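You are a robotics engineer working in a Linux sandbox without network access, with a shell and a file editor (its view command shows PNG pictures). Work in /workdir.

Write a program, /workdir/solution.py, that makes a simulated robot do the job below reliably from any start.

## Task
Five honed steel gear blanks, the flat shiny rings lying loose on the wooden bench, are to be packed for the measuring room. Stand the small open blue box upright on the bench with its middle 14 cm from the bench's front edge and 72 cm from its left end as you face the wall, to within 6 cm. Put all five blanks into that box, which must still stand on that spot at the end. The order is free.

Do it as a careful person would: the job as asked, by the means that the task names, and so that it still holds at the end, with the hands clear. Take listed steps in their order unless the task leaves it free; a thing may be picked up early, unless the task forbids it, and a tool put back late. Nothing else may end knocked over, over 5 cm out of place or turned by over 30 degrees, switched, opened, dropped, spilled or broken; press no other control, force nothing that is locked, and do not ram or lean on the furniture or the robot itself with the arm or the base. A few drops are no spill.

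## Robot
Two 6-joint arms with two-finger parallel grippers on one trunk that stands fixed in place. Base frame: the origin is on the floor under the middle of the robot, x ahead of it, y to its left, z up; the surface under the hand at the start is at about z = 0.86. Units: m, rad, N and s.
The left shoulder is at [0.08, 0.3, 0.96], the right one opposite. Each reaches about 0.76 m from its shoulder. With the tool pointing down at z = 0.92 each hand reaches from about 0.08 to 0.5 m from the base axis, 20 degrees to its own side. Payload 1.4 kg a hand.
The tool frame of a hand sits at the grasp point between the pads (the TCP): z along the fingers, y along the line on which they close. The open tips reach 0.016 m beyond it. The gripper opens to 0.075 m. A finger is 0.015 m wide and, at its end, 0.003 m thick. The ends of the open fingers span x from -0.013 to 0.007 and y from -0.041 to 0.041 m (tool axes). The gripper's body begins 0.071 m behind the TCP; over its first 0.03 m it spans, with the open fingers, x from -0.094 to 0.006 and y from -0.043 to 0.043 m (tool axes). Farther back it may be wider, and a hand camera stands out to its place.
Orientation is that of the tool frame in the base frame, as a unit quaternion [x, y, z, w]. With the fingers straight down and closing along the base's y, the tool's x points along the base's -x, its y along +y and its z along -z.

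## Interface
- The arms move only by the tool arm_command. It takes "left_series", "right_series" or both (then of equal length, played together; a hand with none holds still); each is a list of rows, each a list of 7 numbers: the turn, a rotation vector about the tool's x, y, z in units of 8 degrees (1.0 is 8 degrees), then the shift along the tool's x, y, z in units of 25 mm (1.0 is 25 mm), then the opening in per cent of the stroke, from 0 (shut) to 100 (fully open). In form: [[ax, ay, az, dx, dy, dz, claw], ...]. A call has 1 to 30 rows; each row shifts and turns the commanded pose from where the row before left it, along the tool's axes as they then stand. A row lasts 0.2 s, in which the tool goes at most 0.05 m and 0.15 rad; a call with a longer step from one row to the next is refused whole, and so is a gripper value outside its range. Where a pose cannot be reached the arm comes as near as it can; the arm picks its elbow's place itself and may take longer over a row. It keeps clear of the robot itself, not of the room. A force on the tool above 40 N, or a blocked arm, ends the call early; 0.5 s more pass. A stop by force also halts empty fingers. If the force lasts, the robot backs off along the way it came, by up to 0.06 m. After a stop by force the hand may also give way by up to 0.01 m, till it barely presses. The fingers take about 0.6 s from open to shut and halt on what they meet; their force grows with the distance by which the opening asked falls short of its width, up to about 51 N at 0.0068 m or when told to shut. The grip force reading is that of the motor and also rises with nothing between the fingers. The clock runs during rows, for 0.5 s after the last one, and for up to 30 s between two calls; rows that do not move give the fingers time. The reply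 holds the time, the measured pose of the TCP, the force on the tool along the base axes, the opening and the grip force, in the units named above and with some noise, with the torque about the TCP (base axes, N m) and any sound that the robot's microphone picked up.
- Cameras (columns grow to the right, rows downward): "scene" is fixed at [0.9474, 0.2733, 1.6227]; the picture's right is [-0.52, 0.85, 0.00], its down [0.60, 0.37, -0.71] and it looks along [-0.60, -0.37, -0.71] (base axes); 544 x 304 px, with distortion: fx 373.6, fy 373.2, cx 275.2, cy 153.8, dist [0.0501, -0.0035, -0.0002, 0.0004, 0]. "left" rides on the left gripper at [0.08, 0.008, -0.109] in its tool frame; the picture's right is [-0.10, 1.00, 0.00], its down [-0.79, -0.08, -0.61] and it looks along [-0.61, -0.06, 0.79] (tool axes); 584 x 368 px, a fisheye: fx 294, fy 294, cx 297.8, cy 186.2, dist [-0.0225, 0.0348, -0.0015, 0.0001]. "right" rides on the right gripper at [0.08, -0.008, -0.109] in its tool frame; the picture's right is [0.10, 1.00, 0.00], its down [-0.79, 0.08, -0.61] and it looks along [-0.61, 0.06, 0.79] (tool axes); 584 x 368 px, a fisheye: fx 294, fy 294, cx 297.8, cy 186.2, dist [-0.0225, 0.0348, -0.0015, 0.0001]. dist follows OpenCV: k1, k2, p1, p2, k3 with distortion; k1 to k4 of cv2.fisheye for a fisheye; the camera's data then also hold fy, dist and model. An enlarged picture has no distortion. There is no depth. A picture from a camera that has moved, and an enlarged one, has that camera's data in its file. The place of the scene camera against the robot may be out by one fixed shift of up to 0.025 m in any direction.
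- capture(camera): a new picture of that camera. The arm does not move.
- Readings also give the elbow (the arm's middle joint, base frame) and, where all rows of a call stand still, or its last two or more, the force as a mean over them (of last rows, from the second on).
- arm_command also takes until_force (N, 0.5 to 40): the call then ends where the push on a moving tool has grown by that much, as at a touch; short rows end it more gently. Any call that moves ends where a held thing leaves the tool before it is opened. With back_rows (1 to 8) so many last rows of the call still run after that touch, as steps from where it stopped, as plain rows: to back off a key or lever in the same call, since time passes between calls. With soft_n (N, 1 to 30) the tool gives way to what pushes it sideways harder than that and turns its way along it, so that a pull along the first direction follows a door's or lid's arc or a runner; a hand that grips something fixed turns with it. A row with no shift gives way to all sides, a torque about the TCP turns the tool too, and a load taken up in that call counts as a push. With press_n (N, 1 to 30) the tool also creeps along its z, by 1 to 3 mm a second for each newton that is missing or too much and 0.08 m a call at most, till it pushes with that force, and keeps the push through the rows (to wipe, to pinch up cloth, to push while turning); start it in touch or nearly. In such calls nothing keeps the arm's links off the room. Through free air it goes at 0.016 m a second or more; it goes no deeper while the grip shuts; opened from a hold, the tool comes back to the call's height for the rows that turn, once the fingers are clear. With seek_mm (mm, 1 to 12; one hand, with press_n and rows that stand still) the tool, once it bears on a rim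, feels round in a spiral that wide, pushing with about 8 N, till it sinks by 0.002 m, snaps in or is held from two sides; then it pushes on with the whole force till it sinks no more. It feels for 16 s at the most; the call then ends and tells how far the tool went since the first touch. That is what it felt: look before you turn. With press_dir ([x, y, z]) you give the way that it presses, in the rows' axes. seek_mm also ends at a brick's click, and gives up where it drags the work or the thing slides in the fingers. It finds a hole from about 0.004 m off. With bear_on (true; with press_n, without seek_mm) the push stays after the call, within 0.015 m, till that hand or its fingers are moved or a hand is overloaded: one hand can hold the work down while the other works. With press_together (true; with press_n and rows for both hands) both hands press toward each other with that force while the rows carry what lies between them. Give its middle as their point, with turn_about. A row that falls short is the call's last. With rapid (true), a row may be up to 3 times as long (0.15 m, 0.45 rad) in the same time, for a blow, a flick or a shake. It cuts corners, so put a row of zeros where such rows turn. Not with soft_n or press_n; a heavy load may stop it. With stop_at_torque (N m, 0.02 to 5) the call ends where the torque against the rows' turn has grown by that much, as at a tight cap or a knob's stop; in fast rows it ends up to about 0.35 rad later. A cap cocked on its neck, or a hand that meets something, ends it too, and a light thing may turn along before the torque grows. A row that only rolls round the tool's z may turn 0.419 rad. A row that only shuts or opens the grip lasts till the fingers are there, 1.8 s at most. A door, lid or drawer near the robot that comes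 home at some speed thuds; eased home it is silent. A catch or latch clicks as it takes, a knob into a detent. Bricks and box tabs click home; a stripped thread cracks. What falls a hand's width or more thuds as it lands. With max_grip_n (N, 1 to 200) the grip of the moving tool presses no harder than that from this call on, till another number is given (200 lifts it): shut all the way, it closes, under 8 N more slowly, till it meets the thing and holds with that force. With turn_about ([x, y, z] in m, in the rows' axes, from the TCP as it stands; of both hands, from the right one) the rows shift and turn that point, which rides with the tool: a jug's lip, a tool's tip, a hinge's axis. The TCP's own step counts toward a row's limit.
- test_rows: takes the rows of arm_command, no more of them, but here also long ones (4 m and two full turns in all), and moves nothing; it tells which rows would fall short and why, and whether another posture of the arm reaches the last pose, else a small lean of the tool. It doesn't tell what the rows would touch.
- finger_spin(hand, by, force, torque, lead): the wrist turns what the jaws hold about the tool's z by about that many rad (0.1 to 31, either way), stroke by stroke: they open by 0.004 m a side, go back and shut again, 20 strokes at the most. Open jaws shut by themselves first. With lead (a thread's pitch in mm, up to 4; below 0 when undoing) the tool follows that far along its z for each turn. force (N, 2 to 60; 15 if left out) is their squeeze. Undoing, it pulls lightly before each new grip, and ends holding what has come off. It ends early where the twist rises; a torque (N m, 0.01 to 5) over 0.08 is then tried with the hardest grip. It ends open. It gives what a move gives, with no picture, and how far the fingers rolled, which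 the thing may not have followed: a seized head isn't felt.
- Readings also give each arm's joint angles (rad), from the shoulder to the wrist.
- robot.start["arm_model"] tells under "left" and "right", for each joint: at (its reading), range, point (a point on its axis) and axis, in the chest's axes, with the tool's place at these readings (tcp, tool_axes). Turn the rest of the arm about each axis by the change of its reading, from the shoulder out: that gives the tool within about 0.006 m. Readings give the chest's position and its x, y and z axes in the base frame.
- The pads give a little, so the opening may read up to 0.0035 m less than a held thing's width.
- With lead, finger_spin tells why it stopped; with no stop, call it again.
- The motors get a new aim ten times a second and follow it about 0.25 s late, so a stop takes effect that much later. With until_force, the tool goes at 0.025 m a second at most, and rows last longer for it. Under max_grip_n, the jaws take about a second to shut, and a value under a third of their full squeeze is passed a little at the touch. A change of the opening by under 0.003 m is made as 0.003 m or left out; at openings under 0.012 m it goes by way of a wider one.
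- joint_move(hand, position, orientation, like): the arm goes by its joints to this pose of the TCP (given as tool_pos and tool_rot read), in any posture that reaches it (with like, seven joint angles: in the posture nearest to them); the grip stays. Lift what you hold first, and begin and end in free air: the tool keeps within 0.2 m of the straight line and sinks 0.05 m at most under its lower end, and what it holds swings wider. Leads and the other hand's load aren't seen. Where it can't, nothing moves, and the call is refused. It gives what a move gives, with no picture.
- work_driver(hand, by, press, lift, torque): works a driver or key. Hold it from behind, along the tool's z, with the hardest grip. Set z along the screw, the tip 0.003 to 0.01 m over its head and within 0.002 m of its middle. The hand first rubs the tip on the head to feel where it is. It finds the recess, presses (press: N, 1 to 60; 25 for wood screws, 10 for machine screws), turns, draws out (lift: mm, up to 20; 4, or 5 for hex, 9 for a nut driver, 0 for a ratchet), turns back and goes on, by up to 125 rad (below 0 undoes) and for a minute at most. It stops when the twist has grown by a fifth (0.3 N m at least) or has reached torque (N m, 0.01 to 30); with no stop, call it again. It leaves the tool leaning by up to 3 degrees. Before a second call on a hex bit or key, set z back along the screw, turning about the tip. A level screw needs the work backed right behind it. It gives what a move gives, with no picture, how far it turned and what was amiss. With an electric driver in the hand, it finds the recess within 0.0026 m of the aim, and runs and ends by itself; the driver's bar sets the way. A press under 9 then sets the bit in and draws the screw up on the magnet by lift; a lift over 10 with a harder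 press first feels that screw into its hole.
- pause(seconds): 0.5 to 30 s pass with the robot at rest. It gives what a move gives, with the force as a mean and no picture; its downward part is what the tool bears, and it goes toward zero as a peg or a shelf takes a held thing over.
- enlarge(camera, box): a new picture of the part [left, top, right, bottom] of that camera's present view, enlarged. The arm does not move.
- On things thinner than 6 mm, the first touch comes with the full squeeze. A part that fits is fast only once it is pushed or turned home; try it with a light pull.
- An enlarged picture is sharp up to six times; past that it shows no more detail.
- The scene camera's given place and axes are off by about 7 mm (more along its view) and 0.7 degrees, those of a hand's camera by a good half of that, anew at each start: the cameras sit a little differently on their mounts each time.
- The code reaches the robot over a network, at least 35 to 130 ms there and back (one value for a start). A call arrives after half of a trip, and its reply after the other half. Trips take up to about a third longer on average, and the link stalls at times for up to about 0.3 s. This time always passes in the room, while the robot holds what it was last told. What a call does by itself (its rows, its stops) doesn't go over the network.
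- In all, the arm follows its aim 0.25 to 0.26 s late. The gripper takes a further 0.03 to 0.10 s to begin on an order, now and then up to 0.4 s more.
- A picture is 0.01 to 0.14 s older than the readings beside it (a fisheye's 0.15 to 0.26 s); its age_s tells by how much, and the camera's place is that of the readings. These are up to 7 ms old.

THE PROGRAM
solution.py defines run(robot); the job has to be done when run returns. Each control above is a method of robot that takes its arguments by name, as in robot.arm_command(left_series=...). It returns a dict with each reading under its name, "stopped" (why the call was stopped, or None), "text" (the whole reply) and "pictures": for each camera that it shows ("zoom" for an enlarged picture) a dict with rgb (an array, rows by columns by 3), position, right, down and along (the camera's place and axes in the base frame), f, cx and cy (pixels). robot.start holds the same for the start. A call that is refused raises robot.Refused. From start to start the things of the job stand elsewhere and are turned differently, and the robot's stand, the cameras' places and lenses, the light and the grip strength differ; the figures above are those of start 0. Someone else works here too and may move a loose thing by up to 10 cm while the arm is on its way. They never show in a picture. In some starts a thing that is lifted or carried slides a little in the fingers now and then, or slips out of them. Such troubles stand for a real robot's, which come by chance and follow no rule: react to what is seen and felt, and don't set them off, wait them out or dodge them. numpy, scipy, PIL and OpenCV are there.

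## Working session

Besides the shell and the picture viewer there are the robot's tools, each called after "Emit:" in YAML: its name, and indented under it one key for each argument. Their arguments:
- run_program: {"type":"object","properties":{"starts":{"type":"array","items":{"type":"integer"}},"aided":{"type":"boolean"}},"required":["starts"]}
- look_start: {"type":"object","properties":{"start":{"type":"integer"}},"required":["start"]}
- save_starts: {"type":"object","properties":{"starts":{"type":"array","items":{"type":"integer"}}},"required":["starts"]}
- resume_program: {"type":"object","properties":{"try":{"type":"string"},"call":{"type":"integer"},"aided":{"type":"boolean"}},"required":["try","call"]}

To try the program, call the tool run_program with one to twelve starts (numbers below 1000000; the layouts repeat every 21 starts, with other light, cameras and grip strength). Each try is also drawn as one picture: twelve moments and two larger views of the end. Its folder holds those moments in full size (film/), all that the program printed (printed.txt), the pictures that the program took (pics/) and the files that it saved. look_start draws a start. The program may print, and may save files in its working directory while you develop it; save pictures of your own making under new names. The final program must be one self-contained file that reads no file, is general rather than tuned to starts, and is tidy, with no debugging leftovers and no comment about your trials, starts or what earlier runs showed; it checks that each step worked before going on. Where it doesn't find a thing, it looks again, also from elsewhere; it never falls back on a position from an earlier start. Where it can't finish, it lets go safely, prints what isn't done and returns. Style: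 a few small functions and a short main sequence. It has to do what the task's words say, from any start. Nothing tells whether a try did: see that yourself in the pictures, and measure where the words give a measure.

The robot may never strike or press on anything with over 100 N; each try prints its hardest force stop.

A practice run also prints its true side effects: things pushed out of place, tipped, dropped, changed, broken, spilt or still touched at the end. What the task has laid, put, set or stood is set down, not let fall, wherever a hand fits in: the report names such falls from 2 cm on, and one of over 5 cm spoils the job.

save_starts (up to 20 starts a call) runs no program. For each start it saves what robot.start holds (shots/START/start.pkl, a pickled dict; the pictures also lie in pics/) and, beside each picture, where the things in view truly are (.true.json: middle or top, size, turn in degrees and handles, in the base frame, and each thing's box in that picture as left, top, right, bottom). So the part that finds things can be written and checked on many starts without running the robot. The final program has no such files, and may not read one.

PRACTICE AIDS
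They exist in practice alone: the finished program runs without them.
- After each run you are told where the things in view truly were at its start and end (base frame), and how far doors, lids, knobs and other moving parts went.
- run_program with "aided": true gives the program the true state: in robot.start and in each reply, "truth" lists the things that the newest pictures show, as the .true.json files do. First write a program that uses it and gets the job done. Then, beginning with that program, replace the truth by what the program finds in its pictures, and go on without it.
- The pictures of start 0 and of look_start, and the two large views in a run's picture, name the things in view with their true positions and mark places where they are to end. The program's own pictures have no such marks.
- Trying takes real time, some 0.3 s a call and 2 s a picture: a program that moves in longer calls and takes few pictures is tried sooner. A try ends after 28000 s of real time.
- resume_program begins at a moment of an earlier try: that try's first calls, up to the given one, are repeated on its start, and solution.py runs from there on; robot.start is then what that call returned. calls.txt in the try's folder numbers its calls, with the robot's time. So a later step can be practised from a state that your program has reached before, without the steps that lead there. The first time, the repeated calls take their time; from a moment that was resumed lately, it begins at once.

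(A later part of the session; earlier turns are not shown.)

View /workdir/viz/scenes0.png

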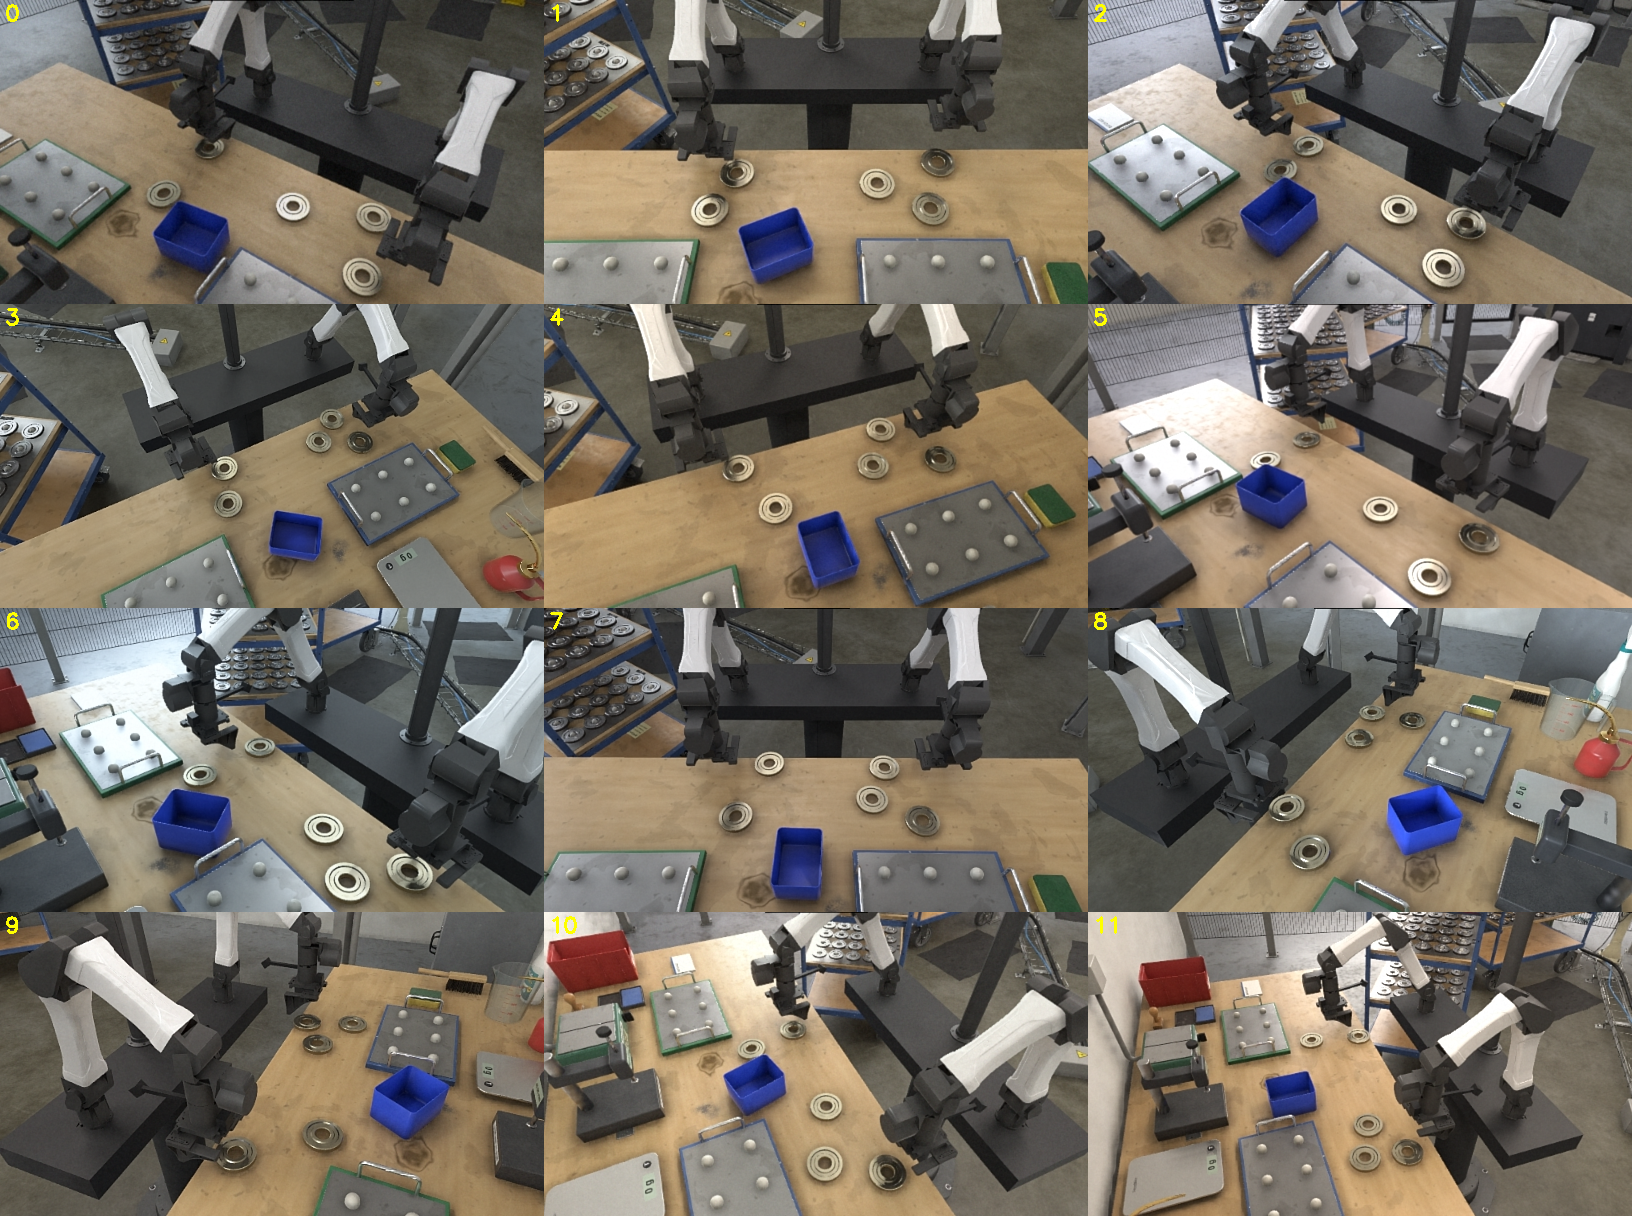

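View /workdir/viz/scenes1.png

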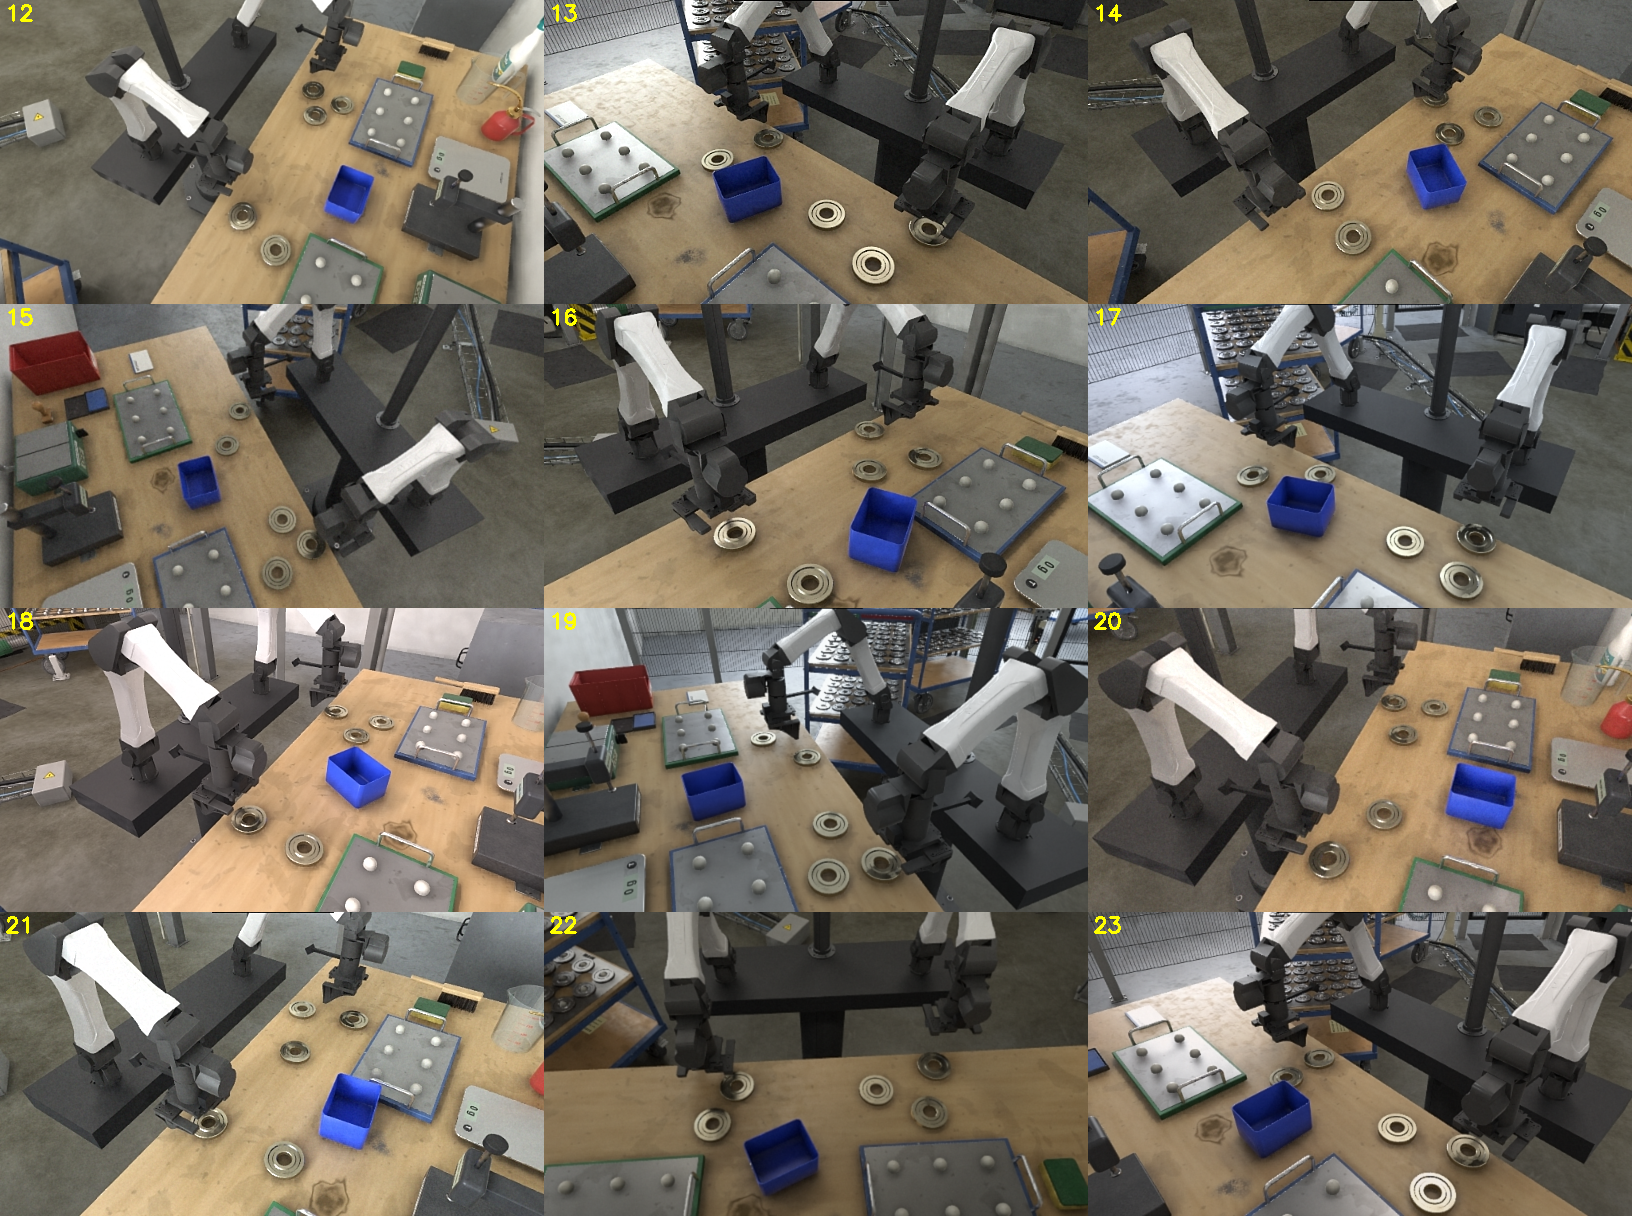

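View /workdir/viz/scenes2.png

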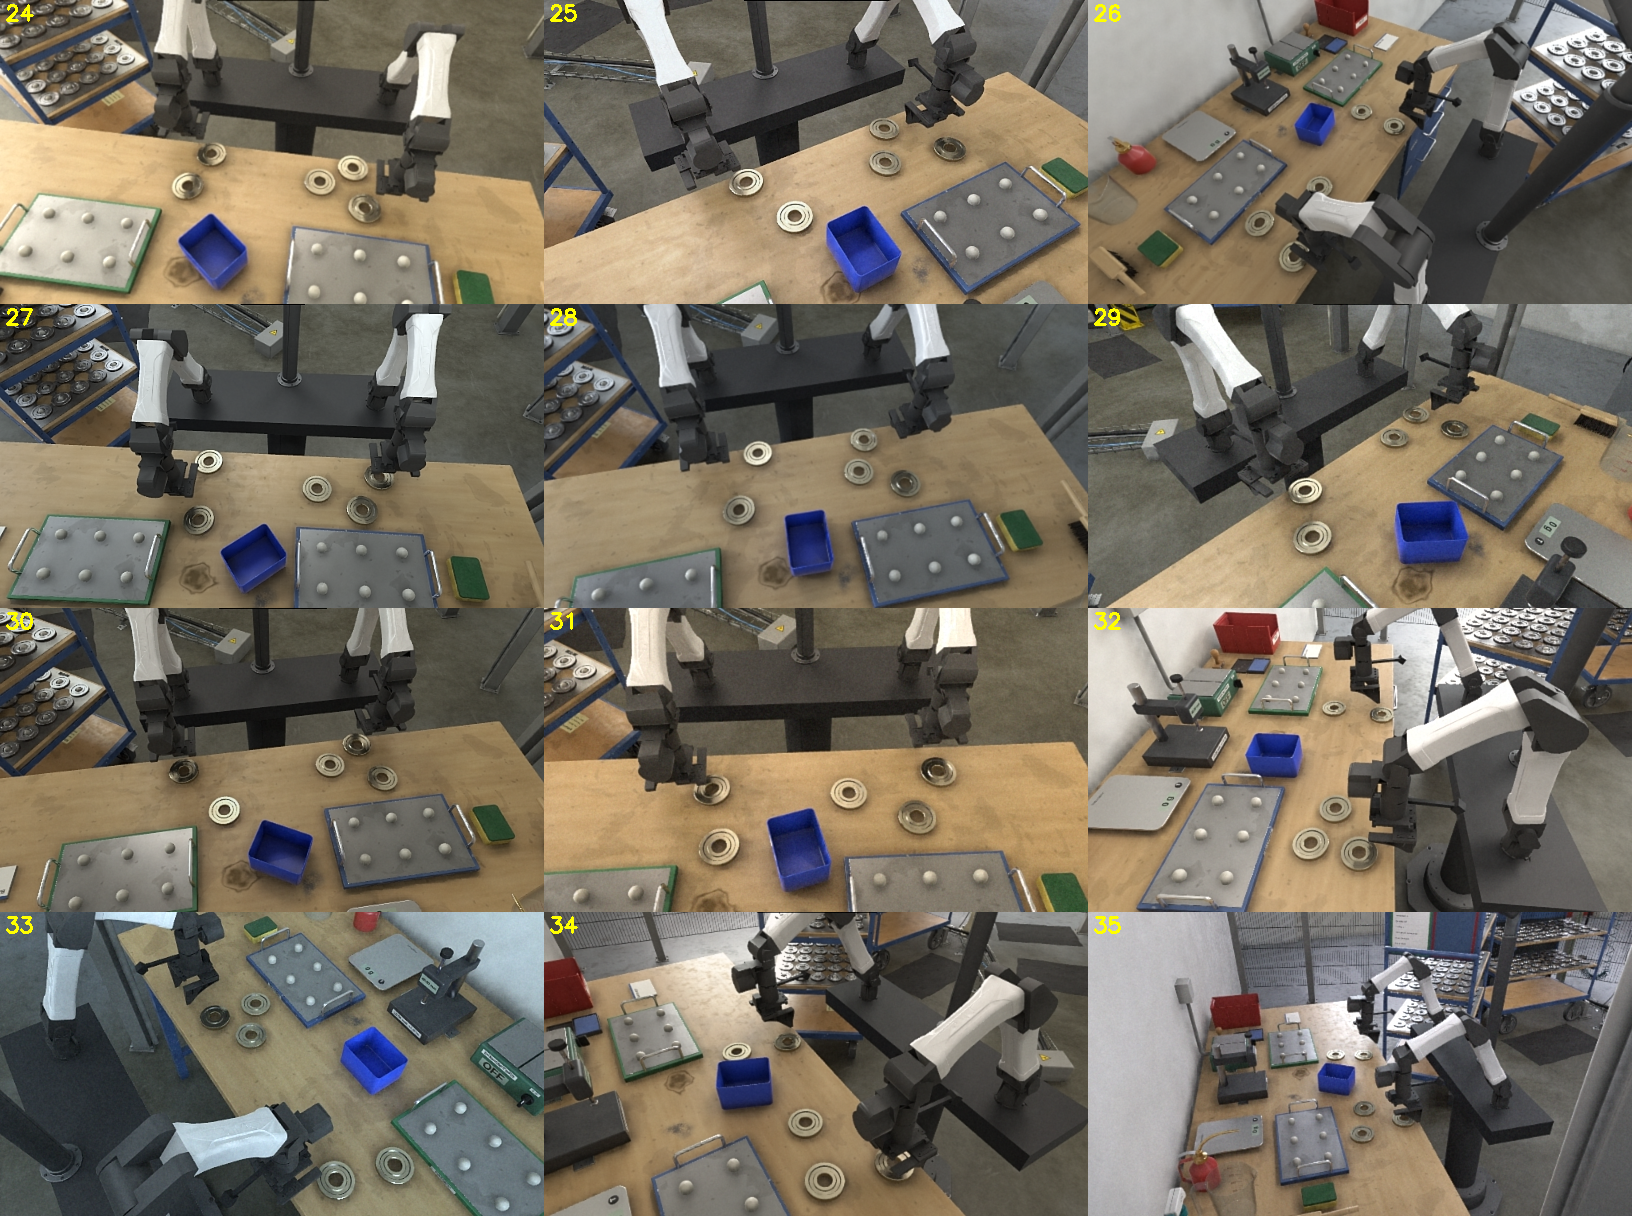

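```bash
cd /workdir; cat > kin.py <<'E'
import numpy as np, pickle
from scipy.spatial.transform import Rotation as Rot
IDX=[0,1,3,4,5,6]
class Kin:
    def __init__(s,m,chest):
        s.at=np.array(m['at'])[IDX]; s.lim=np.array(m['range'])[IDX]
        s.pt=np.array(m['point'])[IDX]+chest; s.ax=np.array(m['axis'],float)[IDX]
        s.ax/=np.linalg.norm(s.ax,axis=1)[:,None]
        s.tcp=np.array(m['tcp'])+chest; s.R=Rot.from_matrix(np.array(m['tool_axes']).T).as_matrix()
    def fk(s,q):
        R=np.eye(3);t=np.zeros(3);P=[];A=[]
        for i in range(6):
            P.append(R@s.pt[i]+t);A.append(R@s.ax[i])
            Ri=Rot.from_rotvec(s.ax[i]*(q[i]-s.at[i])).as_matrix()
            t=t+R@(s.pt[i]-Ri@s.pt[i]);R=R@Ri
        return R@s.tcp+t,R@s.R,np.array(P),np.array(A)
    def ik(s,p,R,q=None,n=60):
        q=s.at.copy() if q is None else q.copy()
        for _ in range(n):
            p0,R0,P,A=s.fk(q)
            e=np.r_[p-p0,0.2*Rot.from_matrix(R@R0.T).as_rotvec()]
            if np.linalg.norm(e)<2e-4: return q,True
            J=np.vstack([np.cross(A,p0-P).T,0.2*A.T])
            dq=J.T@np.linalg.solve(J@J.T+1e-4*np.eye(6),e)
            dq*=min(1,0.4/np.abs(dq).max())
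            q=np.clip(q+dq,s.lim[:,0],s.lim[:,1])
        return q,False
def ori(yaw,tilt):
    return Rot.from_euler('z',yaw,degrees=True).as_matrix()@Rot.from_euler('y',-tilt,degrees=True).as_matrix()@np.diag([-1.,1,-1])
if __name__=='__main__':
    d=pickle.load(open('shots/0/start.pkl','rb'))
    k=Kin(d['arm_model']['left'],np.array(d['chest position']))
    print(k.fk(k.at)[:2], ori(0,30))
    for z in [0.875,0.93,0.98,1.05]:
      print('z',z)
      for yaw in [0,20,40,60,90]:
        out=[]
        for tilt in [0,10,15,20,25,30,35,40,50,60]:
            q=None;mx=0
            for r in np.arange(0.3,0.8,0.01):
                q,ok=k.ik(np.array([0.06+r,0.3,z]),ori(yaw,tilt),q)
                if ok and q[2]>0.3: mx=r
                elif mx: break
            out.append(round(float(mx),2))
        print('  yaw',yaw,out)
E
python3 kin.py
cat > edges.py <<'E'
import json,pickle,numpy as np,cv2
ims=[]
for s in [3,4,7,28]:
    d=pickle.load(open(f'shots/{s}/start.pkl','rb'));p=d['pictures']['scene']
    t=[t for t in json.load(open(f'shots/{s}/pics/000_scene.true.json'))['things'] if 'bench top' in t['name']][0]['top']
    im=cv2.resize(p['rgb'][:,:,::-1],None,fx=1.5,fy=1.5).copy()
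    for m,col in [(0,(0,0,255)),(0.02,(0,255,0))]:
        P=np.array([[t[0]-.38-m,t[1]-.5,.86],[t[0]-.38-m,t[1]+.78+m,.86],[t[0],t[1]+.78+m,.86]])
        c=(P-p['position'])@np.array([p['right'],p['down'],p['along']]).T
        uv=(c[:,:2]/c[:,2:]*p['f']+[p['cx'],p['cy']])*1.5
        cv2.polylines(im,[uv.astype(np.int32)],False,col,1)
    ims.append(im)
cv2.imwrite('viz/e.png',np.vstack([np.hstack(ims[:2]),np.hstack(ims[2:])]))
E
python3 edges.py
```

```text
(array([0.397 , 0.3019, 0.8856]), array([[-0.9999918 ,  0.00379519,  0.00141269],
       [ 0.00380457,  0.99997034,  0.00669713],
       [-0.00138723,  0.00670245, -0.99997658]])) [[-0.8660254  0.         0.5      ]
 [ 0.         1.         0.       ]
 [-0.5        0.        -0.8660254]]
z 0.875
  yaw 0 [0.46, 0.5, 0.53, 0.55, 0.57, 0.59, 0.61, 0.64, 0.68, 0.71]
  yaw 20 [0.46, 0.5, 0.52, 0.55, 0.57, 0.59, 0.61, 0.63, 0.67, 0.7]
  yaw 40 [0.47, 0.5, 0.52, 0.54, 0.55, 0.57, 0.59, 0.61, 0.64, 0.67]
  yaw 60 [0.48, 0.51, 0.52, 0.53, 0.54, 0.55, 0.56, 0.57, 0.59, 0.61]
  yaw 90 [0.5, 0.5, 0.5, 0.5, 0.5, 0.5, 0.49, 0.49, 0.47, 0.0]
z 0.93
  yaw 0 [0.43, 0.48, 0.5, 0.53, 0.55, 0.57, 0.6, 0.62, 0.66, 0.7]
  yaw 20 [0.43, 0.48, 0.5, 0.52, 0.55, 0.57, 0.59, 0.61, 0.65, 0.69]
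  yaw 40 [0.44, 0.48, 0.5, 0.52, 0.53, 0.55, 0.57, 0.59, 0.62, 0.66]
  yaw 60 [0.45, 0.48, 0.49, 0.5, 0.52, 0.53, 0.54, 0.55, 0.57, 0.59]
  yaw 90 [0.47, 0.47, 0.47, 0.47, 0.46, 0.46, 0.45, 0.44, 0.41, 0.0]
z 0.98
  yaw 0 [0.38, 0.45, 0.48, 0.5, 0.52, 0.55, 0.57, 0.6, 0.64, 0.69]
  yaw 20 [0.38, 0.45, 0.48, 0.5, 0.52, 0.54, 0.57, 0.59, 0.63, 0.67]
  yaw 40 [0.39, 0.45, 0.47, 0.49, 0.51, 0.53, 0.55, 0.56, 0.6, 0.64]
  yaw 60 [0.4, 0.44, 0.46, 0.47, 0.49, 0.5, 0.51, 0.52, 0.55, 0.57]
  yaw 90 [0.42, 0.42, 0.42, 0.41, 0.41, 0.4, 0.38, 0.36, 0.0, 0.0]
z 1.05
  yaw 0 [0.0, 0.36, 0.41, 0.45, 0.48, 0.5, 0.53, 0.55, 0.61, 0.65]
  yaw 20 [0.0, 0.35, 0.4, 0.44, 0.47, 0.5, 0.52, 0.55, 0.6, 0.64]
  yaw 40 [0.0, 0.34, 0.38, 0.42, 0.45, 0.48, 0.5, 0.52, 0.56, 0.6]
  yaw 60 [0.0, 0.3, 0.34, 0.38, 0.4, 0.43, 0.45, 0.47, 0.5, 0.53]
  yaw 90 [0.0, 0.0, 0.0, 0.0, 0.0, 0.0, 0.0, 0.0, 0.0, 0.0]
```

View /workdir/viz/e.png

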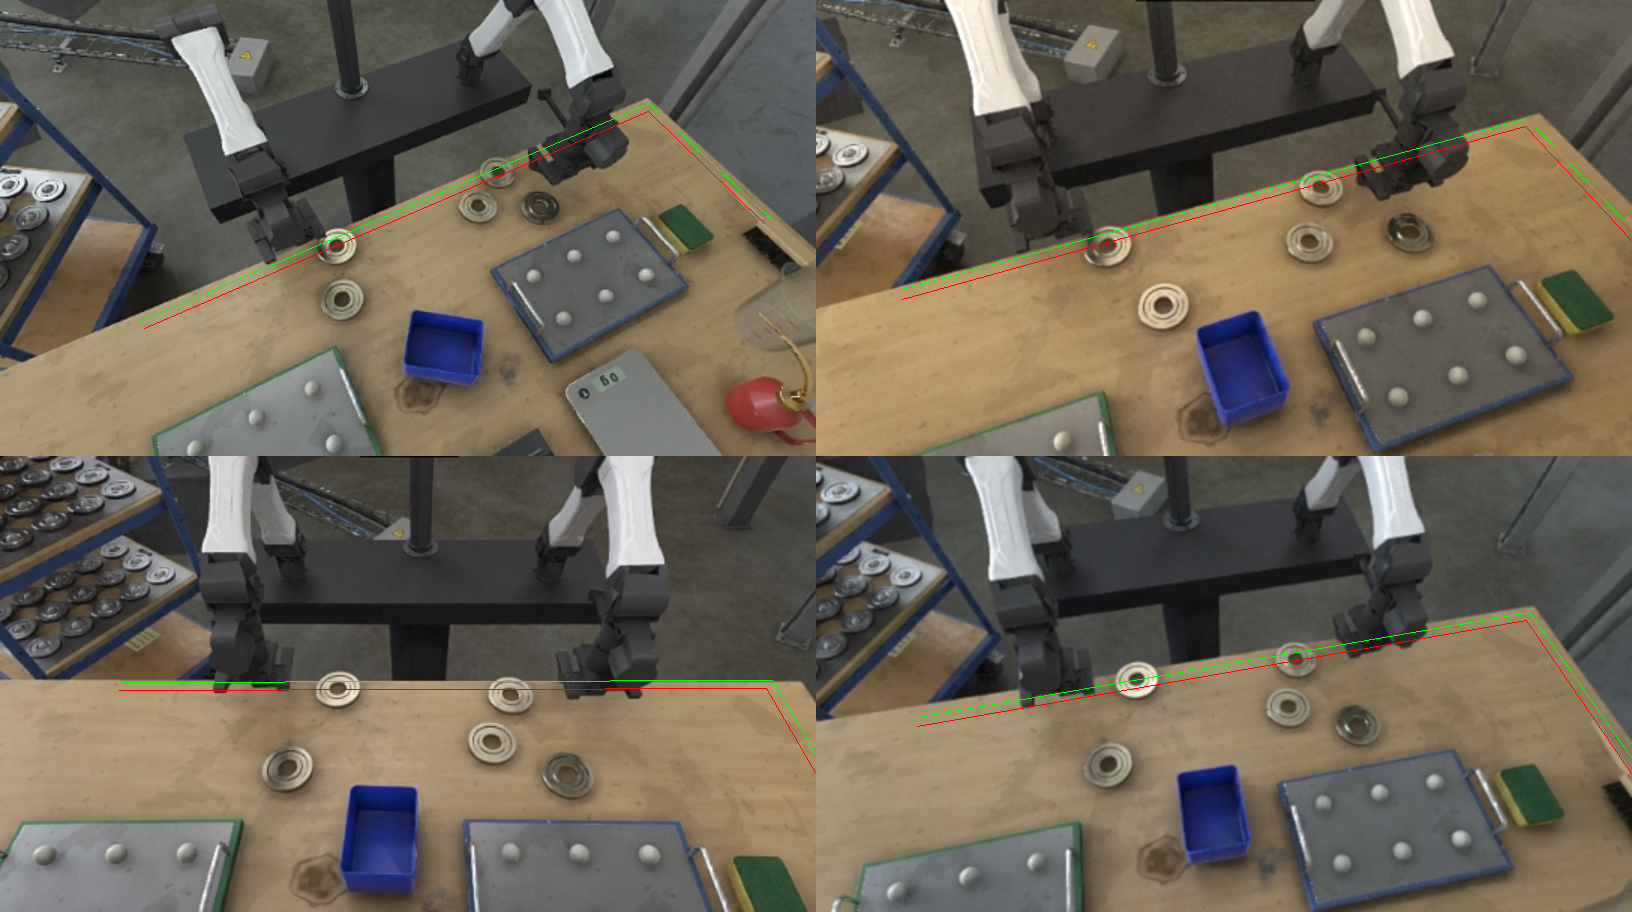

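```bash
cd /workdir; cat > base.py <<'E'
import numpy as np, cv2, pickle
from scipy.spatial.transform import Rotation as Rot
np.set_printoptions(precision=4,suppress=True,linewidth=160)
def ori(yaw,tilt):
    return Rot.from_euler('z',yaw,degrees=True).as_matrix()@Rot.from_euler('y',-tilt,degrees=True).as_matrix()@np.diag([-1.,1,-1])
class Arm:
    def __init__(s,robot,side):
        s.robot=robot;s.side=side;s.r=robot.start
        s.p,s.R=s.pose();s.claw=100
    def pose(s):
        return np.array(s.r[s.side+'_tool_pos']),Rot.from_quat(s.r[s.side+'_tool_rot']).as_matrix()
    def rows(s,p,R,step=0.03,turn=0.12):
        rv=Rot.from_matrix(s.R.T@R).as_rotvec()
        n=max(1,int(np.ceil(max(np.linalg.norm(p-s.p)/step,np.linalg.norm(rv)/turn))))
        out=[];Rc=s.R
        for i in range(n):
            out.append([*(rv/n/np.radians(8)),*(Rc.T@(p-s.p)/n/0.025),s.claw]);Rc=Rc@Rot.from_rotvec(rv/n).as_matrix()
        s.p=np.array(p);s.R=R
        return [[float(x) for x in r] for r in out]
    def go(s,p,R=None,claw=None,step=0.03,still=0,**kw):
        if claw is not None:s.claw=claw
        rows=s.rows(np.array(p,float),s.R if R is None else R,step)+[[0,0,0,0,0,0,s.claw]]*still
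        for i in range(0,len(rows),30):
            s.r=s.robot.arm_command(**{s.side+'_series':rows[i:i+30]},**kw)
        p,R=s.pose()
        print(s.side,'t',s.r['time'],'cmd',s.p,'err',p-s.p,np.degrees(Rot.from_matrix(R@s.R.T).as_rotvec()),'F',s.r[s.side+'_contact_force'],'w',s.r[s.side+'_grip_width'],s.r[s.side+'_finger_force'],s.r['stopped'],list(s.r['pictures']))
        return s.r
def project(pic,P):
    c=(np.atleast_2d(P)-pic['position'])@np.array([pic['right'],pic['down'],pic['along']]).T
    return c[:,:2]/c[:,2:]*pic['f']+[pic['cx'],pic['cy']]
def zoom(robot,P,w=90,h=50):
    u,v=project(robot.start['pictures']['scene'],P)[0]
    return robot.enlarge(camera='scene',box=[int(u-w/2),int(v-h/2),int(u+w/2),int(v+h/2)])
E
cat base.py > solution.py; cat >> solution.py <<'E'
def run(robot):
    L=Arm(robot,'left');Rr=Arm(robot,'right')
    r=zoom(robot,[0.397,0.3,0.95],160,130);print(r.keys(),r['text'],{k:(v.shape if k=='rgb' else v) for k,v in r['pictures']['zoom'].items()})
    r=zoom(robot,[0.401,0.069,0.866]);
    r=zoom(robot,[0.5,-0.323,0.866],60,50);
    r=zoom(robot,[0.684,-0.156,0.9],110,90);
    r=L.go([0.40,0.3,0.96],ori(0,15));print(r['text']);print(r.keys())
    for i in range(3): L.go(L.p)
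    L.go([0.50,0.23,0.93],ori(0,20),claw=55)
    L.go([0.50,0.23,0.93],ori(0,20),claw=0)
    L.go([0.45,0.23,1.0],ori(0,20),claw=100)
    r=robot.enlarge(camera='left',box=[150,50,450,250]);print(r['text'],{k:(v.shape if k=='rgb' else v) for k,v in r['pictures']['zoom'].items()})
    L.go([0.40,0.45,1.05],ori(30,30))
    L.go([0.45,0.25,1.05],ori(-30,30))
    L.go([0.55,0.0,1.03],ori(-35,40))
    r=zoom(robot,[0.52,0.02,1.08],160,130)
    L.go([0.45,0.25,1.05],ori(-30,30))
    L.go([0.45,0.25,1.0],ori(0,20))
    Rr.go([0.35,-0.3,1.0],ori(0,20))
    Rr.go([0.55,-0.2,1.03],ori(15,35))
    r=zoom(robot,[0.52,-0.2,1.08],200,160)
    r=robot.test_rows(right_series=[[0,0,0,0,0,10,100]]);print(r)
    r=robot.capture(camera='right');print(r['text'])
    r=robot.pause(seconds=1);print(r['text'])
E
```

```text
(no output)
```

Emit:
run_program:
  starts: [8]
  aided: true

```text
start 8: the program ran to its end; ended at 25 s after 24 calls; force stops 0; side effects: none; picture: runs/003_start8/film.png
truly, at the start (base frame, m): sample box middle [0.684, -0.156, 0.9], turned -42.0 degrees; checking bench top top [0.74, -0.18, 0.86], turned 90.0 degrees; honed gear blank middle [0.373, 0.207, 0.866], turned 92.0 degrees; honed gear blank middle [0.505, 0.229, 0.866], turned -19.0 degrees; honed gear blank middle [0.381, -0.248, 0.866], turned 78.0 degrees; honed gear blank middle [0.5, -0.323, 0.866], turned 14.0 degrees; honed gear blank middle [0.401, 0.069, 0.866], turned -88.0 degrees; sponge middle [0.682, 0.4, 0.876]; blue peg tray middle [0.682, 0.155, 0.893], turned -90.0 degrees; green peg tray middle [0.682, -0.515, 0.893], turned -90.0 degrees
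truly, at the end (base frame, m): sample box middle [0.684, -0.156, 0.9], turned -42.0 degrees; checking bench top top [0.74, -0.18, 0.86], turned 90.0 degrees; honed gear blank middle [0.373, 0.207, 0.866], turned 92.0 degrees; honed gear blank middle [0.505, 0.229, 0.866], turned -19.0 degrees; honed gear blank middle [0.381, -0.248, 0.866], turned 78.0 degrees; honed gear blank middle [0.5, -0.323, 0.866], turned 14.0 degrees; honed gear blank middle [0.401, 0.069, 0.866], turned -88.0 degrees; blue peg tray middle [0.682, 0.155, 0.893], turned -90.0 degrees; sponge middle [0.682, 0.4, 0.876]; gauge plunger middle [0.903, -0.18, 1.056], slid to -0.0 (shut 0.0, open 0.028); green peg tray middle [0.682, -0.515, 0.893], turned -90.0 degrees; parts scale tare button middle [0.856, 0.005, 0.879], slid to -0.0 (shut 0.0, open 0.002)
truly, parts that move: parts scale tare button slides from 0 (shut) to 2 (open) mm: -0 at the start, -0 to -0 on the way, -0 at the end; gauge plunger slides from 0 (shut) to 28 (open) mm: -0 at the start, -0 to -0 on the way, -0 at the end
], 'yaw': 90.0}, {'name': 'honed gear blank', 'centre': [0.373, 0.207, 0.866], 'size': [0.084, 0.083, 0.012], 'yaw': 92.0, 'tilt': 0, 'foot_top_z': [0.86, 0.872]}, {'name': 'honed gear blank', 'centre': [0.505, 0.229, 0.866], 'size': [0.084, 0.083, 0.012], 'yaw': -19.0, 'tilt': 0, 'foot_top_z': [0.86, 0.872]}, {'name': 'honed gear blank', 'centre': [0.381, -0.248, 0.866], 'size': [0.084, 0.083, 0.011], 'yaw': 78.0, 'tilt': 0, 'foot_top_z': [0.86, 0.871]}, {'name': 'honed gear blank', 'centre': [0.5, -0.323, 0.866], 'size': [0.084, 0.083, 0.012], 'yaw': 14.0, 'tilt': 0, 'foot_top_z': [0.86, 0.872]}, {'name': 'honed gear blank', 'centre': [0.401, 0.069, 0.866], 'size': [0.084, 0.083, 0.012], 'yaw': -88.0, 'tilt':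 0, 'foot_top_z': [0.86, 0.872]}, {'name': 'blue peg tray', 'centre': [0.682, 0.155, 0.893], 'size': [0.33, 0.21, 0.065], 'yaw': -90.0, 'tilt': 0, 'foot_top_z': [0.86, 0.925], 'handles': [[0.682, 0.313, 0.92], [0.682, -0.003, 0.92]]}, {'name': 'sponge', 'centre': [0.682, 0.4, 0.876], 'corners': [[0.637, 0.43, 0.863], [0.637, 0.37, 0.863], [0.727, 0.37, 0.889], [0.727, 0.43, 0.863]], 'top_z': 0.892}, {'name': 'gauge plunger', 'centre': [0.903, -0.18, 1.056], 'moves': 'slides', 'axis': [0.0, 0.0, -1.0], 'now': -0.0, 'shut_open': [0.0, 0.028]}, {'name': 'green peg tray', 'centre': [0.682, -0.515, 0.893], 'size': [0.33, 0.21, 0.065], 'yaw': -90.0, 'tilt': 0, 'foot_top_z': [0.86, 0.925], 'handles': [[0.682, -0.357, 0.92], [0.682, -0.673, 0.92]]}, {'name': 'parts scale tare button', 'centre': [0.856, 0.005, 0.879], 'handles': [[0.856, 0.005, 0.881]], 'moves': 'slides', 'axis': [0.0, 0.0, -1.0], 'now': -0.0, 'shut_open': [0.0, 0.002]}], 'pictures': {}}
taken
time: 25.1
left_tool_pos: [0.4502, 0.2509, 1.0034]
left_tool_rot: [0.001, 0.984, -0.003, 0.18]
left_contact_force: [-2.4, 0.7, 0.5]
left_mean force: [-0.95, 0.67, 0.41]
left_ft_torque: [0.01, 0.02, -0.02]
left_grip_width: 0.0748
left_finger_force: 0.0
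left_joint angles: [0.129, 0.307, 0.0, 1.377, 1.1, 1.611, 0.119]
left_elbow: [0.159, 0.2871, 1.2119]
right_tool_pos: [0.5482, -0.2029, 1.0318]
right_tool_rot: [-0.119, 0.946, 0.037, 0.298]
right_contact_force: [-5.2, -1.6, -3.7]
right_mean force: [-5.91, -1.46, -3.04]
right_ft_torque: [-0.04, 0.01, -0.02]
right_grip_width: 0.075
right_finger_force: 0.0
right_joint angles: [0.19, 0.525, 0.0, 1.023, 0.983, 1.539, -0.049]
right_elbow: [0.2101, -0.271, 1.1882]
chest position: [-0.0, -0.0, 0.9599]
chest axes: [[1.0, 0.0, 0.0], [0.0, 1.0, 0.0], [0.0, 0.0, 1.0]]
```

```bash
cd /workdir; ls runs/003_start8 runs/003_start8/pics; cut -c1-900 runs/003_start8/printed.txt | head -150; cat runs/003_start8/calls.txt | cut -c1-200
```

```text
runs/003_start8:
calls.txt
film
film.png
pics
printed.txt
solution.py

runs/003_start8/pics:
000_left.json
000_left.png
000_right.json
000_right.png
000_scene.json
000_scene.png
001_zoom.json
001_zoom.png
002_zoom.json
002_zoom.png
003_zoom.json
003_zoom.png
004_zoom.json
004_zoom.png
013_zoom.json
013_zoom.png
018_zoom.json
018_zoom.png
025_zoom.json
025_zoom.png
027_right.json
027_right.png
dict_keys(['stopped', 'text', '2.38 times; it has an f, cx and cy of its own', 'truth', 'pictures']) 2.38 times; it has an f, cx and cy of its own {'position': array([ 0.7892, -0.6404,  1.5071]), 'right': array([0.8777, 0.4792, 0.    ]), 'down': array([ 0.3183, -0.583 , -0.7475]), 'along': array([-0.3582,  0.6561, -0.6643]), 'f': 821.7, 'cx': 196.8, 'cy': 339.8, 'age_s': 0.084, 'rgb': (307, 544, 3)}
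left t 1.5 cmd [0.4  0.3  0.96] err [ 0.0012  0.0015 -0.0012] [ 0.1286  0.5225 -0.0987] F [4.2, 0.5, 1.2] w 0.075 0.1 None []
time: 1.5
left_tool_pos: [0.4012, 0.3015, 0.9588]
left_tool_rot: [0.001, 0.992, 0.001, 0.126]
left_contact_force: [4.2, 0.5, 1.2]
left_ft_torque: [0.05, 0.02, -0.04]
left_grip_width: 0.075
left_finger_force: 0.1
left_joint angles: [-0.003, 0.197, 0.0, 1.679, 1.012, 1.573, -0.005]
left_elbow: [0.1318, 0.3001, 1.2191]
right_tool_pos: [0.3026, -0.3029, 0.8845]
right_tool_rot: [0.002, 1.0, -0.004, -0.006]
right_contact_force: [0.2, 0.1, -0.6]
right_ft_torque: [0.03, -0.01, 0.03]
right_grip_width: 0.075
right_finger_force: 0.0
right_joint angles: [-0.005, 0.14, 0.0, 2.068, 0.948, 1.58, -0.002]
right_elbow: [0.117, -0.3, 1.2209]
left joints allow a turn about the tool's z of: [2.094, -2.094]
chest position: [-0.0, -0.0, 0.9599]
chest axes: [[1.0, 0.0, 0.0], [0.0, 1.0, 0.0], [0.0, 0.0, 1.0]]
dict_keys(['stopped', 'text', 'time', 'left_tool_pos', 'left_tool_rot', 'left_contact_force', 'left_ft_torque', 'left_grip_width', 'left_finger_force', 'left_joint angles', 'left_elbow', 'right_tool_pos', 'right_tool_rot', 'right_contact_force', 'right_ft_torque', 'right_grip_width', 'right_finger_force', 'right_joint angles', 'right_elbow', "left joints allow a turn about the tool's z of", 'chest position', 'chest axes', 'truth', 'pictures'])
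left t 2.3 cmd [0.4  0.3  0.96] err [ 0.0012  0.0013 -0.0012] [ 0.1286  0.5225 -0.0987] F [3.5, 0.5, 2.0] w 0.075 0.1 None []
left t 3.1 cmd [0.4  0.3  0.96] err [ 0.0012  0.0013 -0.0012] [ 0.1286  0.5225 -0.0987] F [3.5, 0.9, 1.3] w 0.075 0.1 None []
left t 3.9 cmd [0.4  0.3  0.96] err [ 0.0012  0.0013 -0.0012] [ 0.1286  0.5225 -0.0987] F [3.1, 0.1, 1.6] w 0.075 0.0 None []
left t 5.5 cmd [0.5  0.23 0.93] err [-0.0024  0.0018  0.0021] [-0.5244  0.077  -0.3252] F [0.1, 0.9, 0.1] w 0.041 0.0 None []
left t 6.4 cmd [0.5  0.23 0.93] err [-0.0022  0.0018  0.0018] [ 0.1327  0.077  -0.0929] F [-5.0, 1.7, -1.8] w 0.0 32.7 None []
left t 7.7 cmd [0.45 0.23 1.  ] err [ 0.001   0.0006 -0.005 ] [ 0.0398  0.4157 -0.2258] F [5.2, 0.3, 0.7] w 0.0748 0.0 None []
1.62 times; it has an f, cx and cy of its own {'position': array([0.339 , 0.2395, 1.0706]), 'right': array([0.0966, 0.9948, 0.0341]), 'down': array([ 0.5337, -0.0807,  0.8418]), 'along': array([ 0.8402, -0.0631, -0.5387]), 'f': 476.9, 'cx': 286.6, 'cy': 366.6, 'age_s': 0.252, 'rgb': (584, 584, 3)}
left t 10.0 cmd [0.4  0.45 1.05] err [-0.0017 -0.0001 -0.0054] [-0.2793  1.1318  0.3695] F [-4.6, -1.4, -4.5] w 0.0748 0.1 None []
left t 12.4 cmd [0.45 0.25 1.05] err [-0.0009  0.0027 -0.0001] [ 0.0405 -0.3244  0.8855] F [-8.0, 0.2, -5.4] w 0.0748 0.0 None []
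left t 15.0 cmd [0.55 0.   1.03] err [-0.0024  0.0029 -0.0055] [ 0.4319  0.7497 -0.2443] F [-1.7, 2.1, -2.0] w 0.0748 0.0 None []
left t 17.7 cmd [0.45 0.25 1.05] err [ 0.0038  0.0003 -0.0024] [ 0.0482 -0.0972  0.6276] F [4.8, -1.4, 3.9] w 0.0748 0.1 None []
left t 19.4 cmd [0.45 0.25 1.  ] err [0.0003 0.001  0.0036] [-0.2788 -0.6199 -0.3982] F [-0.7, 0.5, 2.1] w 0.0748 0.1 None []
right t 21.1 cmd [ 0.35 -0.3   1.  ] err [-0.0008 -0.001  -0.0043] [-0.1128  0.661  -0.0199] F [-3.8, -1.2, -4.4] w 0.075 0.0 None []
right t 23.3 cmd [ 0.55 -0.2   1.03] err [-0.0026 -0.0029  0.0014] [-0.1389  0.0465 -0.8333] F [-10.7, -2.5, -5.4] w 0.075 0.0 None []
{'stopped': None, 'text': 'right hand would fall short: row 1 (row 1: the arm is stretched; short by 0.028 m and 0.0 rad; no clear posture reaches the last pose from here; it does with the tool turned by [0.07, -0.244, 0.0] rad about the base axes)', 'right hand would fall short': 'row 1 (row 1: the arm is stretched; short by 0.028 m and 0.0 rad; no clear posture reaches the last pose from here; it does with the tool turned by [0.07, -0.244, 0.0] rad about the base axes)', 'truth': [{'name': 'sample box', 'centre': [0.684, -0.156, 0.9], 'size': [0.1, 0.13, 0.08], 'yaw': -42.0, 'tilt': 0, 'foot_top_z': [0.86, 0.94]}, {'name': 'checking bench top', 'top': [0.74, -0.18, 0.86], 'size': [1.56, 0.76], 'yaw': 90.0}, {'name': 'honed gear blank', 'centre': [0.373, 0.207, 0.866], 'size': [0.084, 0.083, 0.012], 'yaw': 92.0, 'tilt': 0, 'foot_top_z': [0.86, 0.872]}, {'name': 'honed gear blank', 'cent
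taken
time: 25.1
left_tool_pos: [0.4502, 0.2509, 1.0034]
left_tool_rot: [0.001, 0.984, -0.003, 0.18]
left_contact_force: [-2.4, 0.7, 0.5]
left_mean force: [-0.95, 0.67, 0.41]
left_ft_torque: [0.01, 0.02, -0.02]
left_grip_width: 0.0748
left_finger_force: 0.0
left_joint angles: [0.129, 0.307, 0.0, 1.377, 1.1, 1.611, 0.119]
left_elbow: [0.159, 0.2871, 1.2119]
right_tool_pos: [0.5482, -0.2029, 1.0318]
right_tool_rot: [-0.119, 0.946, 0.037, 0.298]
right_contact_force: [-5.2, -1.6, -3.7]
right_mean force: [-5.91, -1.46, -3.04]
right_ft_torque: [-0.04, 0.01, -0.02]
right_grip_width: 0.075
right_finger_force: 0.0
right_joint angles: [0.19, 0.525, 0.0, 1.023, 0.983, 1.539, -0.049]
right_elbow: [0.2101, -0.271, 1.1882]
chest position: [-0.0, -0.0, 0.9599]
chest axes: [[1.0, 0.0, 0.0], [0.0, 1.0, 0.0], [0.0, 0.0, 1.0]]
1 0.1 s enlarge
2 0.1 s enlarge
3 0.2 s enlarge
4 0.3 s enlarge
5 1.5 s arm_command
6 2.3 s arm_command
7 3.1 s arm_command
8 3.9 s arm_command
9 5.5 s arm_command
10 6.4 s arm_command
11 7.7 s arm_command
12 7.8 s enlarge
13 10.0 s arm_command
14 12.4 s arm_command
15 15.0 s arm_command
16 15.1 s enlarge
17 17.7 s arm_command
18 19.4 s arm_command
19 21.1 s arm_command
20 23.3 s arm_command
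21 23.4 s enlarge
22 23.4 s test_rows
23 23.5 s capture
24 25.1 s pause
```

View /workdir/runs/003_start8/film.png

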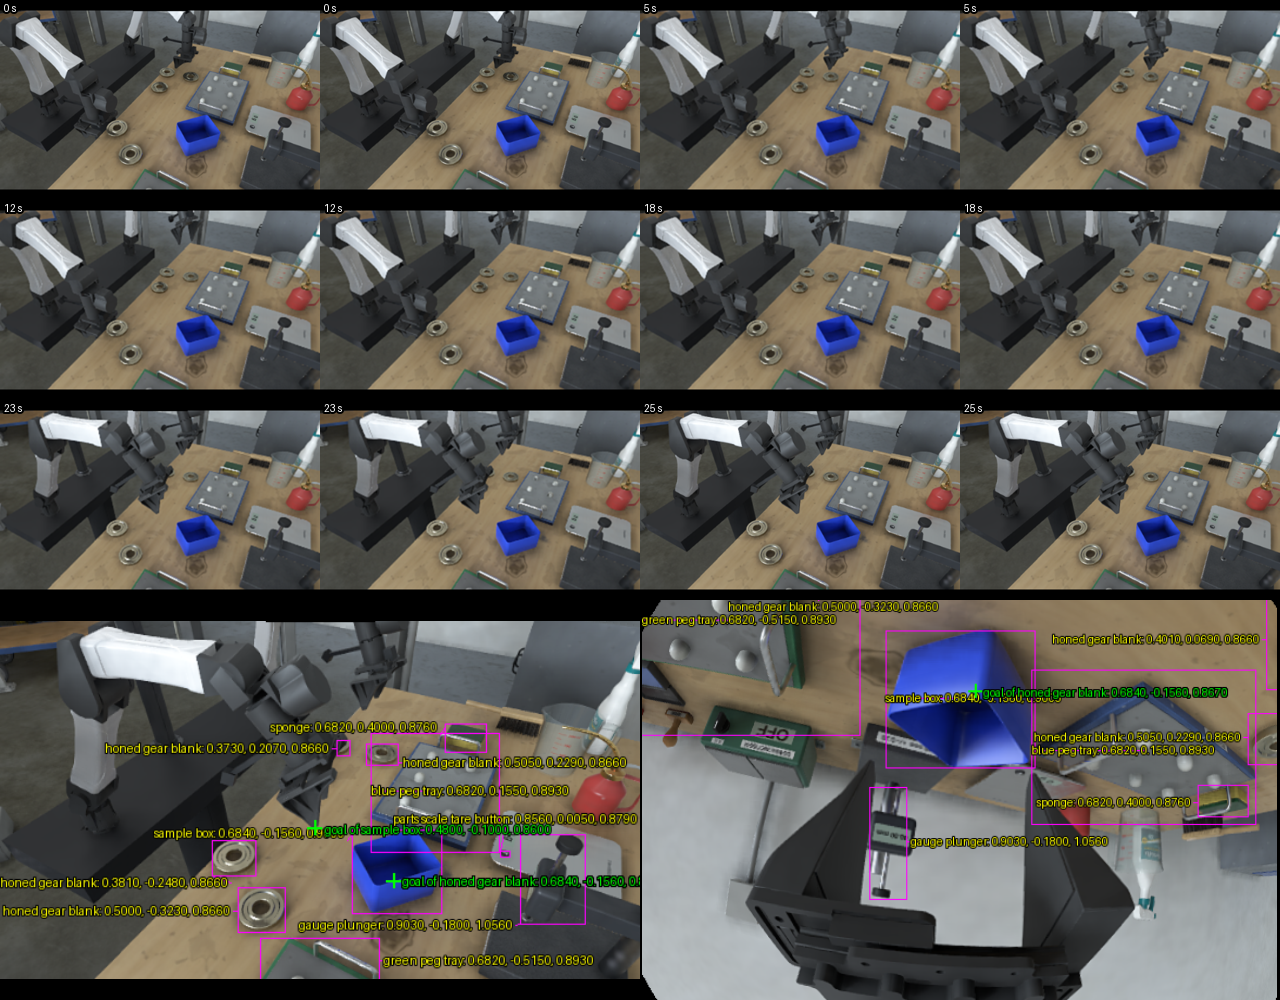

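```bash
cd /workdir; cat > tile.py <<'E'
import sys,cv2,numpy as np
out=sys.argv[1];nc=int(sys.argv[2]);sc=float(sys.argv[3]);fs=sys.argv[4:]
ims=[]
for f in fs:
    im=cv2.imread(f)
    if 'left' in f.split('/')[-1] or 'right' in f.split('/')[-1]: im=im[::-1,::-1]
    im=cv2.resize(im,None,fx=sc,fy=sc,interpolation=cv2.INTER_AREA if sc<1 else cv2.INTER_CUBIC)
    cv2.putText(im,f.split('/')[-1][:-4],(5,16),0,0.5,(0,255,255),1);ims.append(im)
H=max(i.shape[0] for i in ims);W=max(i.shape[1] for i in ims)
nr=(len(ims)+nc-1)//nc
o=np.zeros((H*nr,W*nc,3),np.uint8)
for k,i in enumerate(ims):
    o[k//nc*H:k//nc*H+i.shape[0],k%nc*W:k%nc*W+i.shape[1]]=i
cv2.imwrite(out,o)
E
python3 tile.py viz/a.png 3 1 runs/003_start8/pics/0{01,02,03,04,13,18,25}_zoom.png runs/003_start8/pics/027_right.png; cat runs/003_start8/pics/013_zoom.json
```

```text
{"position": [0.339, 0.2395, 1.0706], "right": [0.0966, 0.9948, 0.0341], "down": [0.5337, -0.0807, 0.8418], "along": [0.8402, -0.0631, -0.5387], "f": 476.9, "cx": 286.6, "cy": 366.6, "age_s": 0.252}
```

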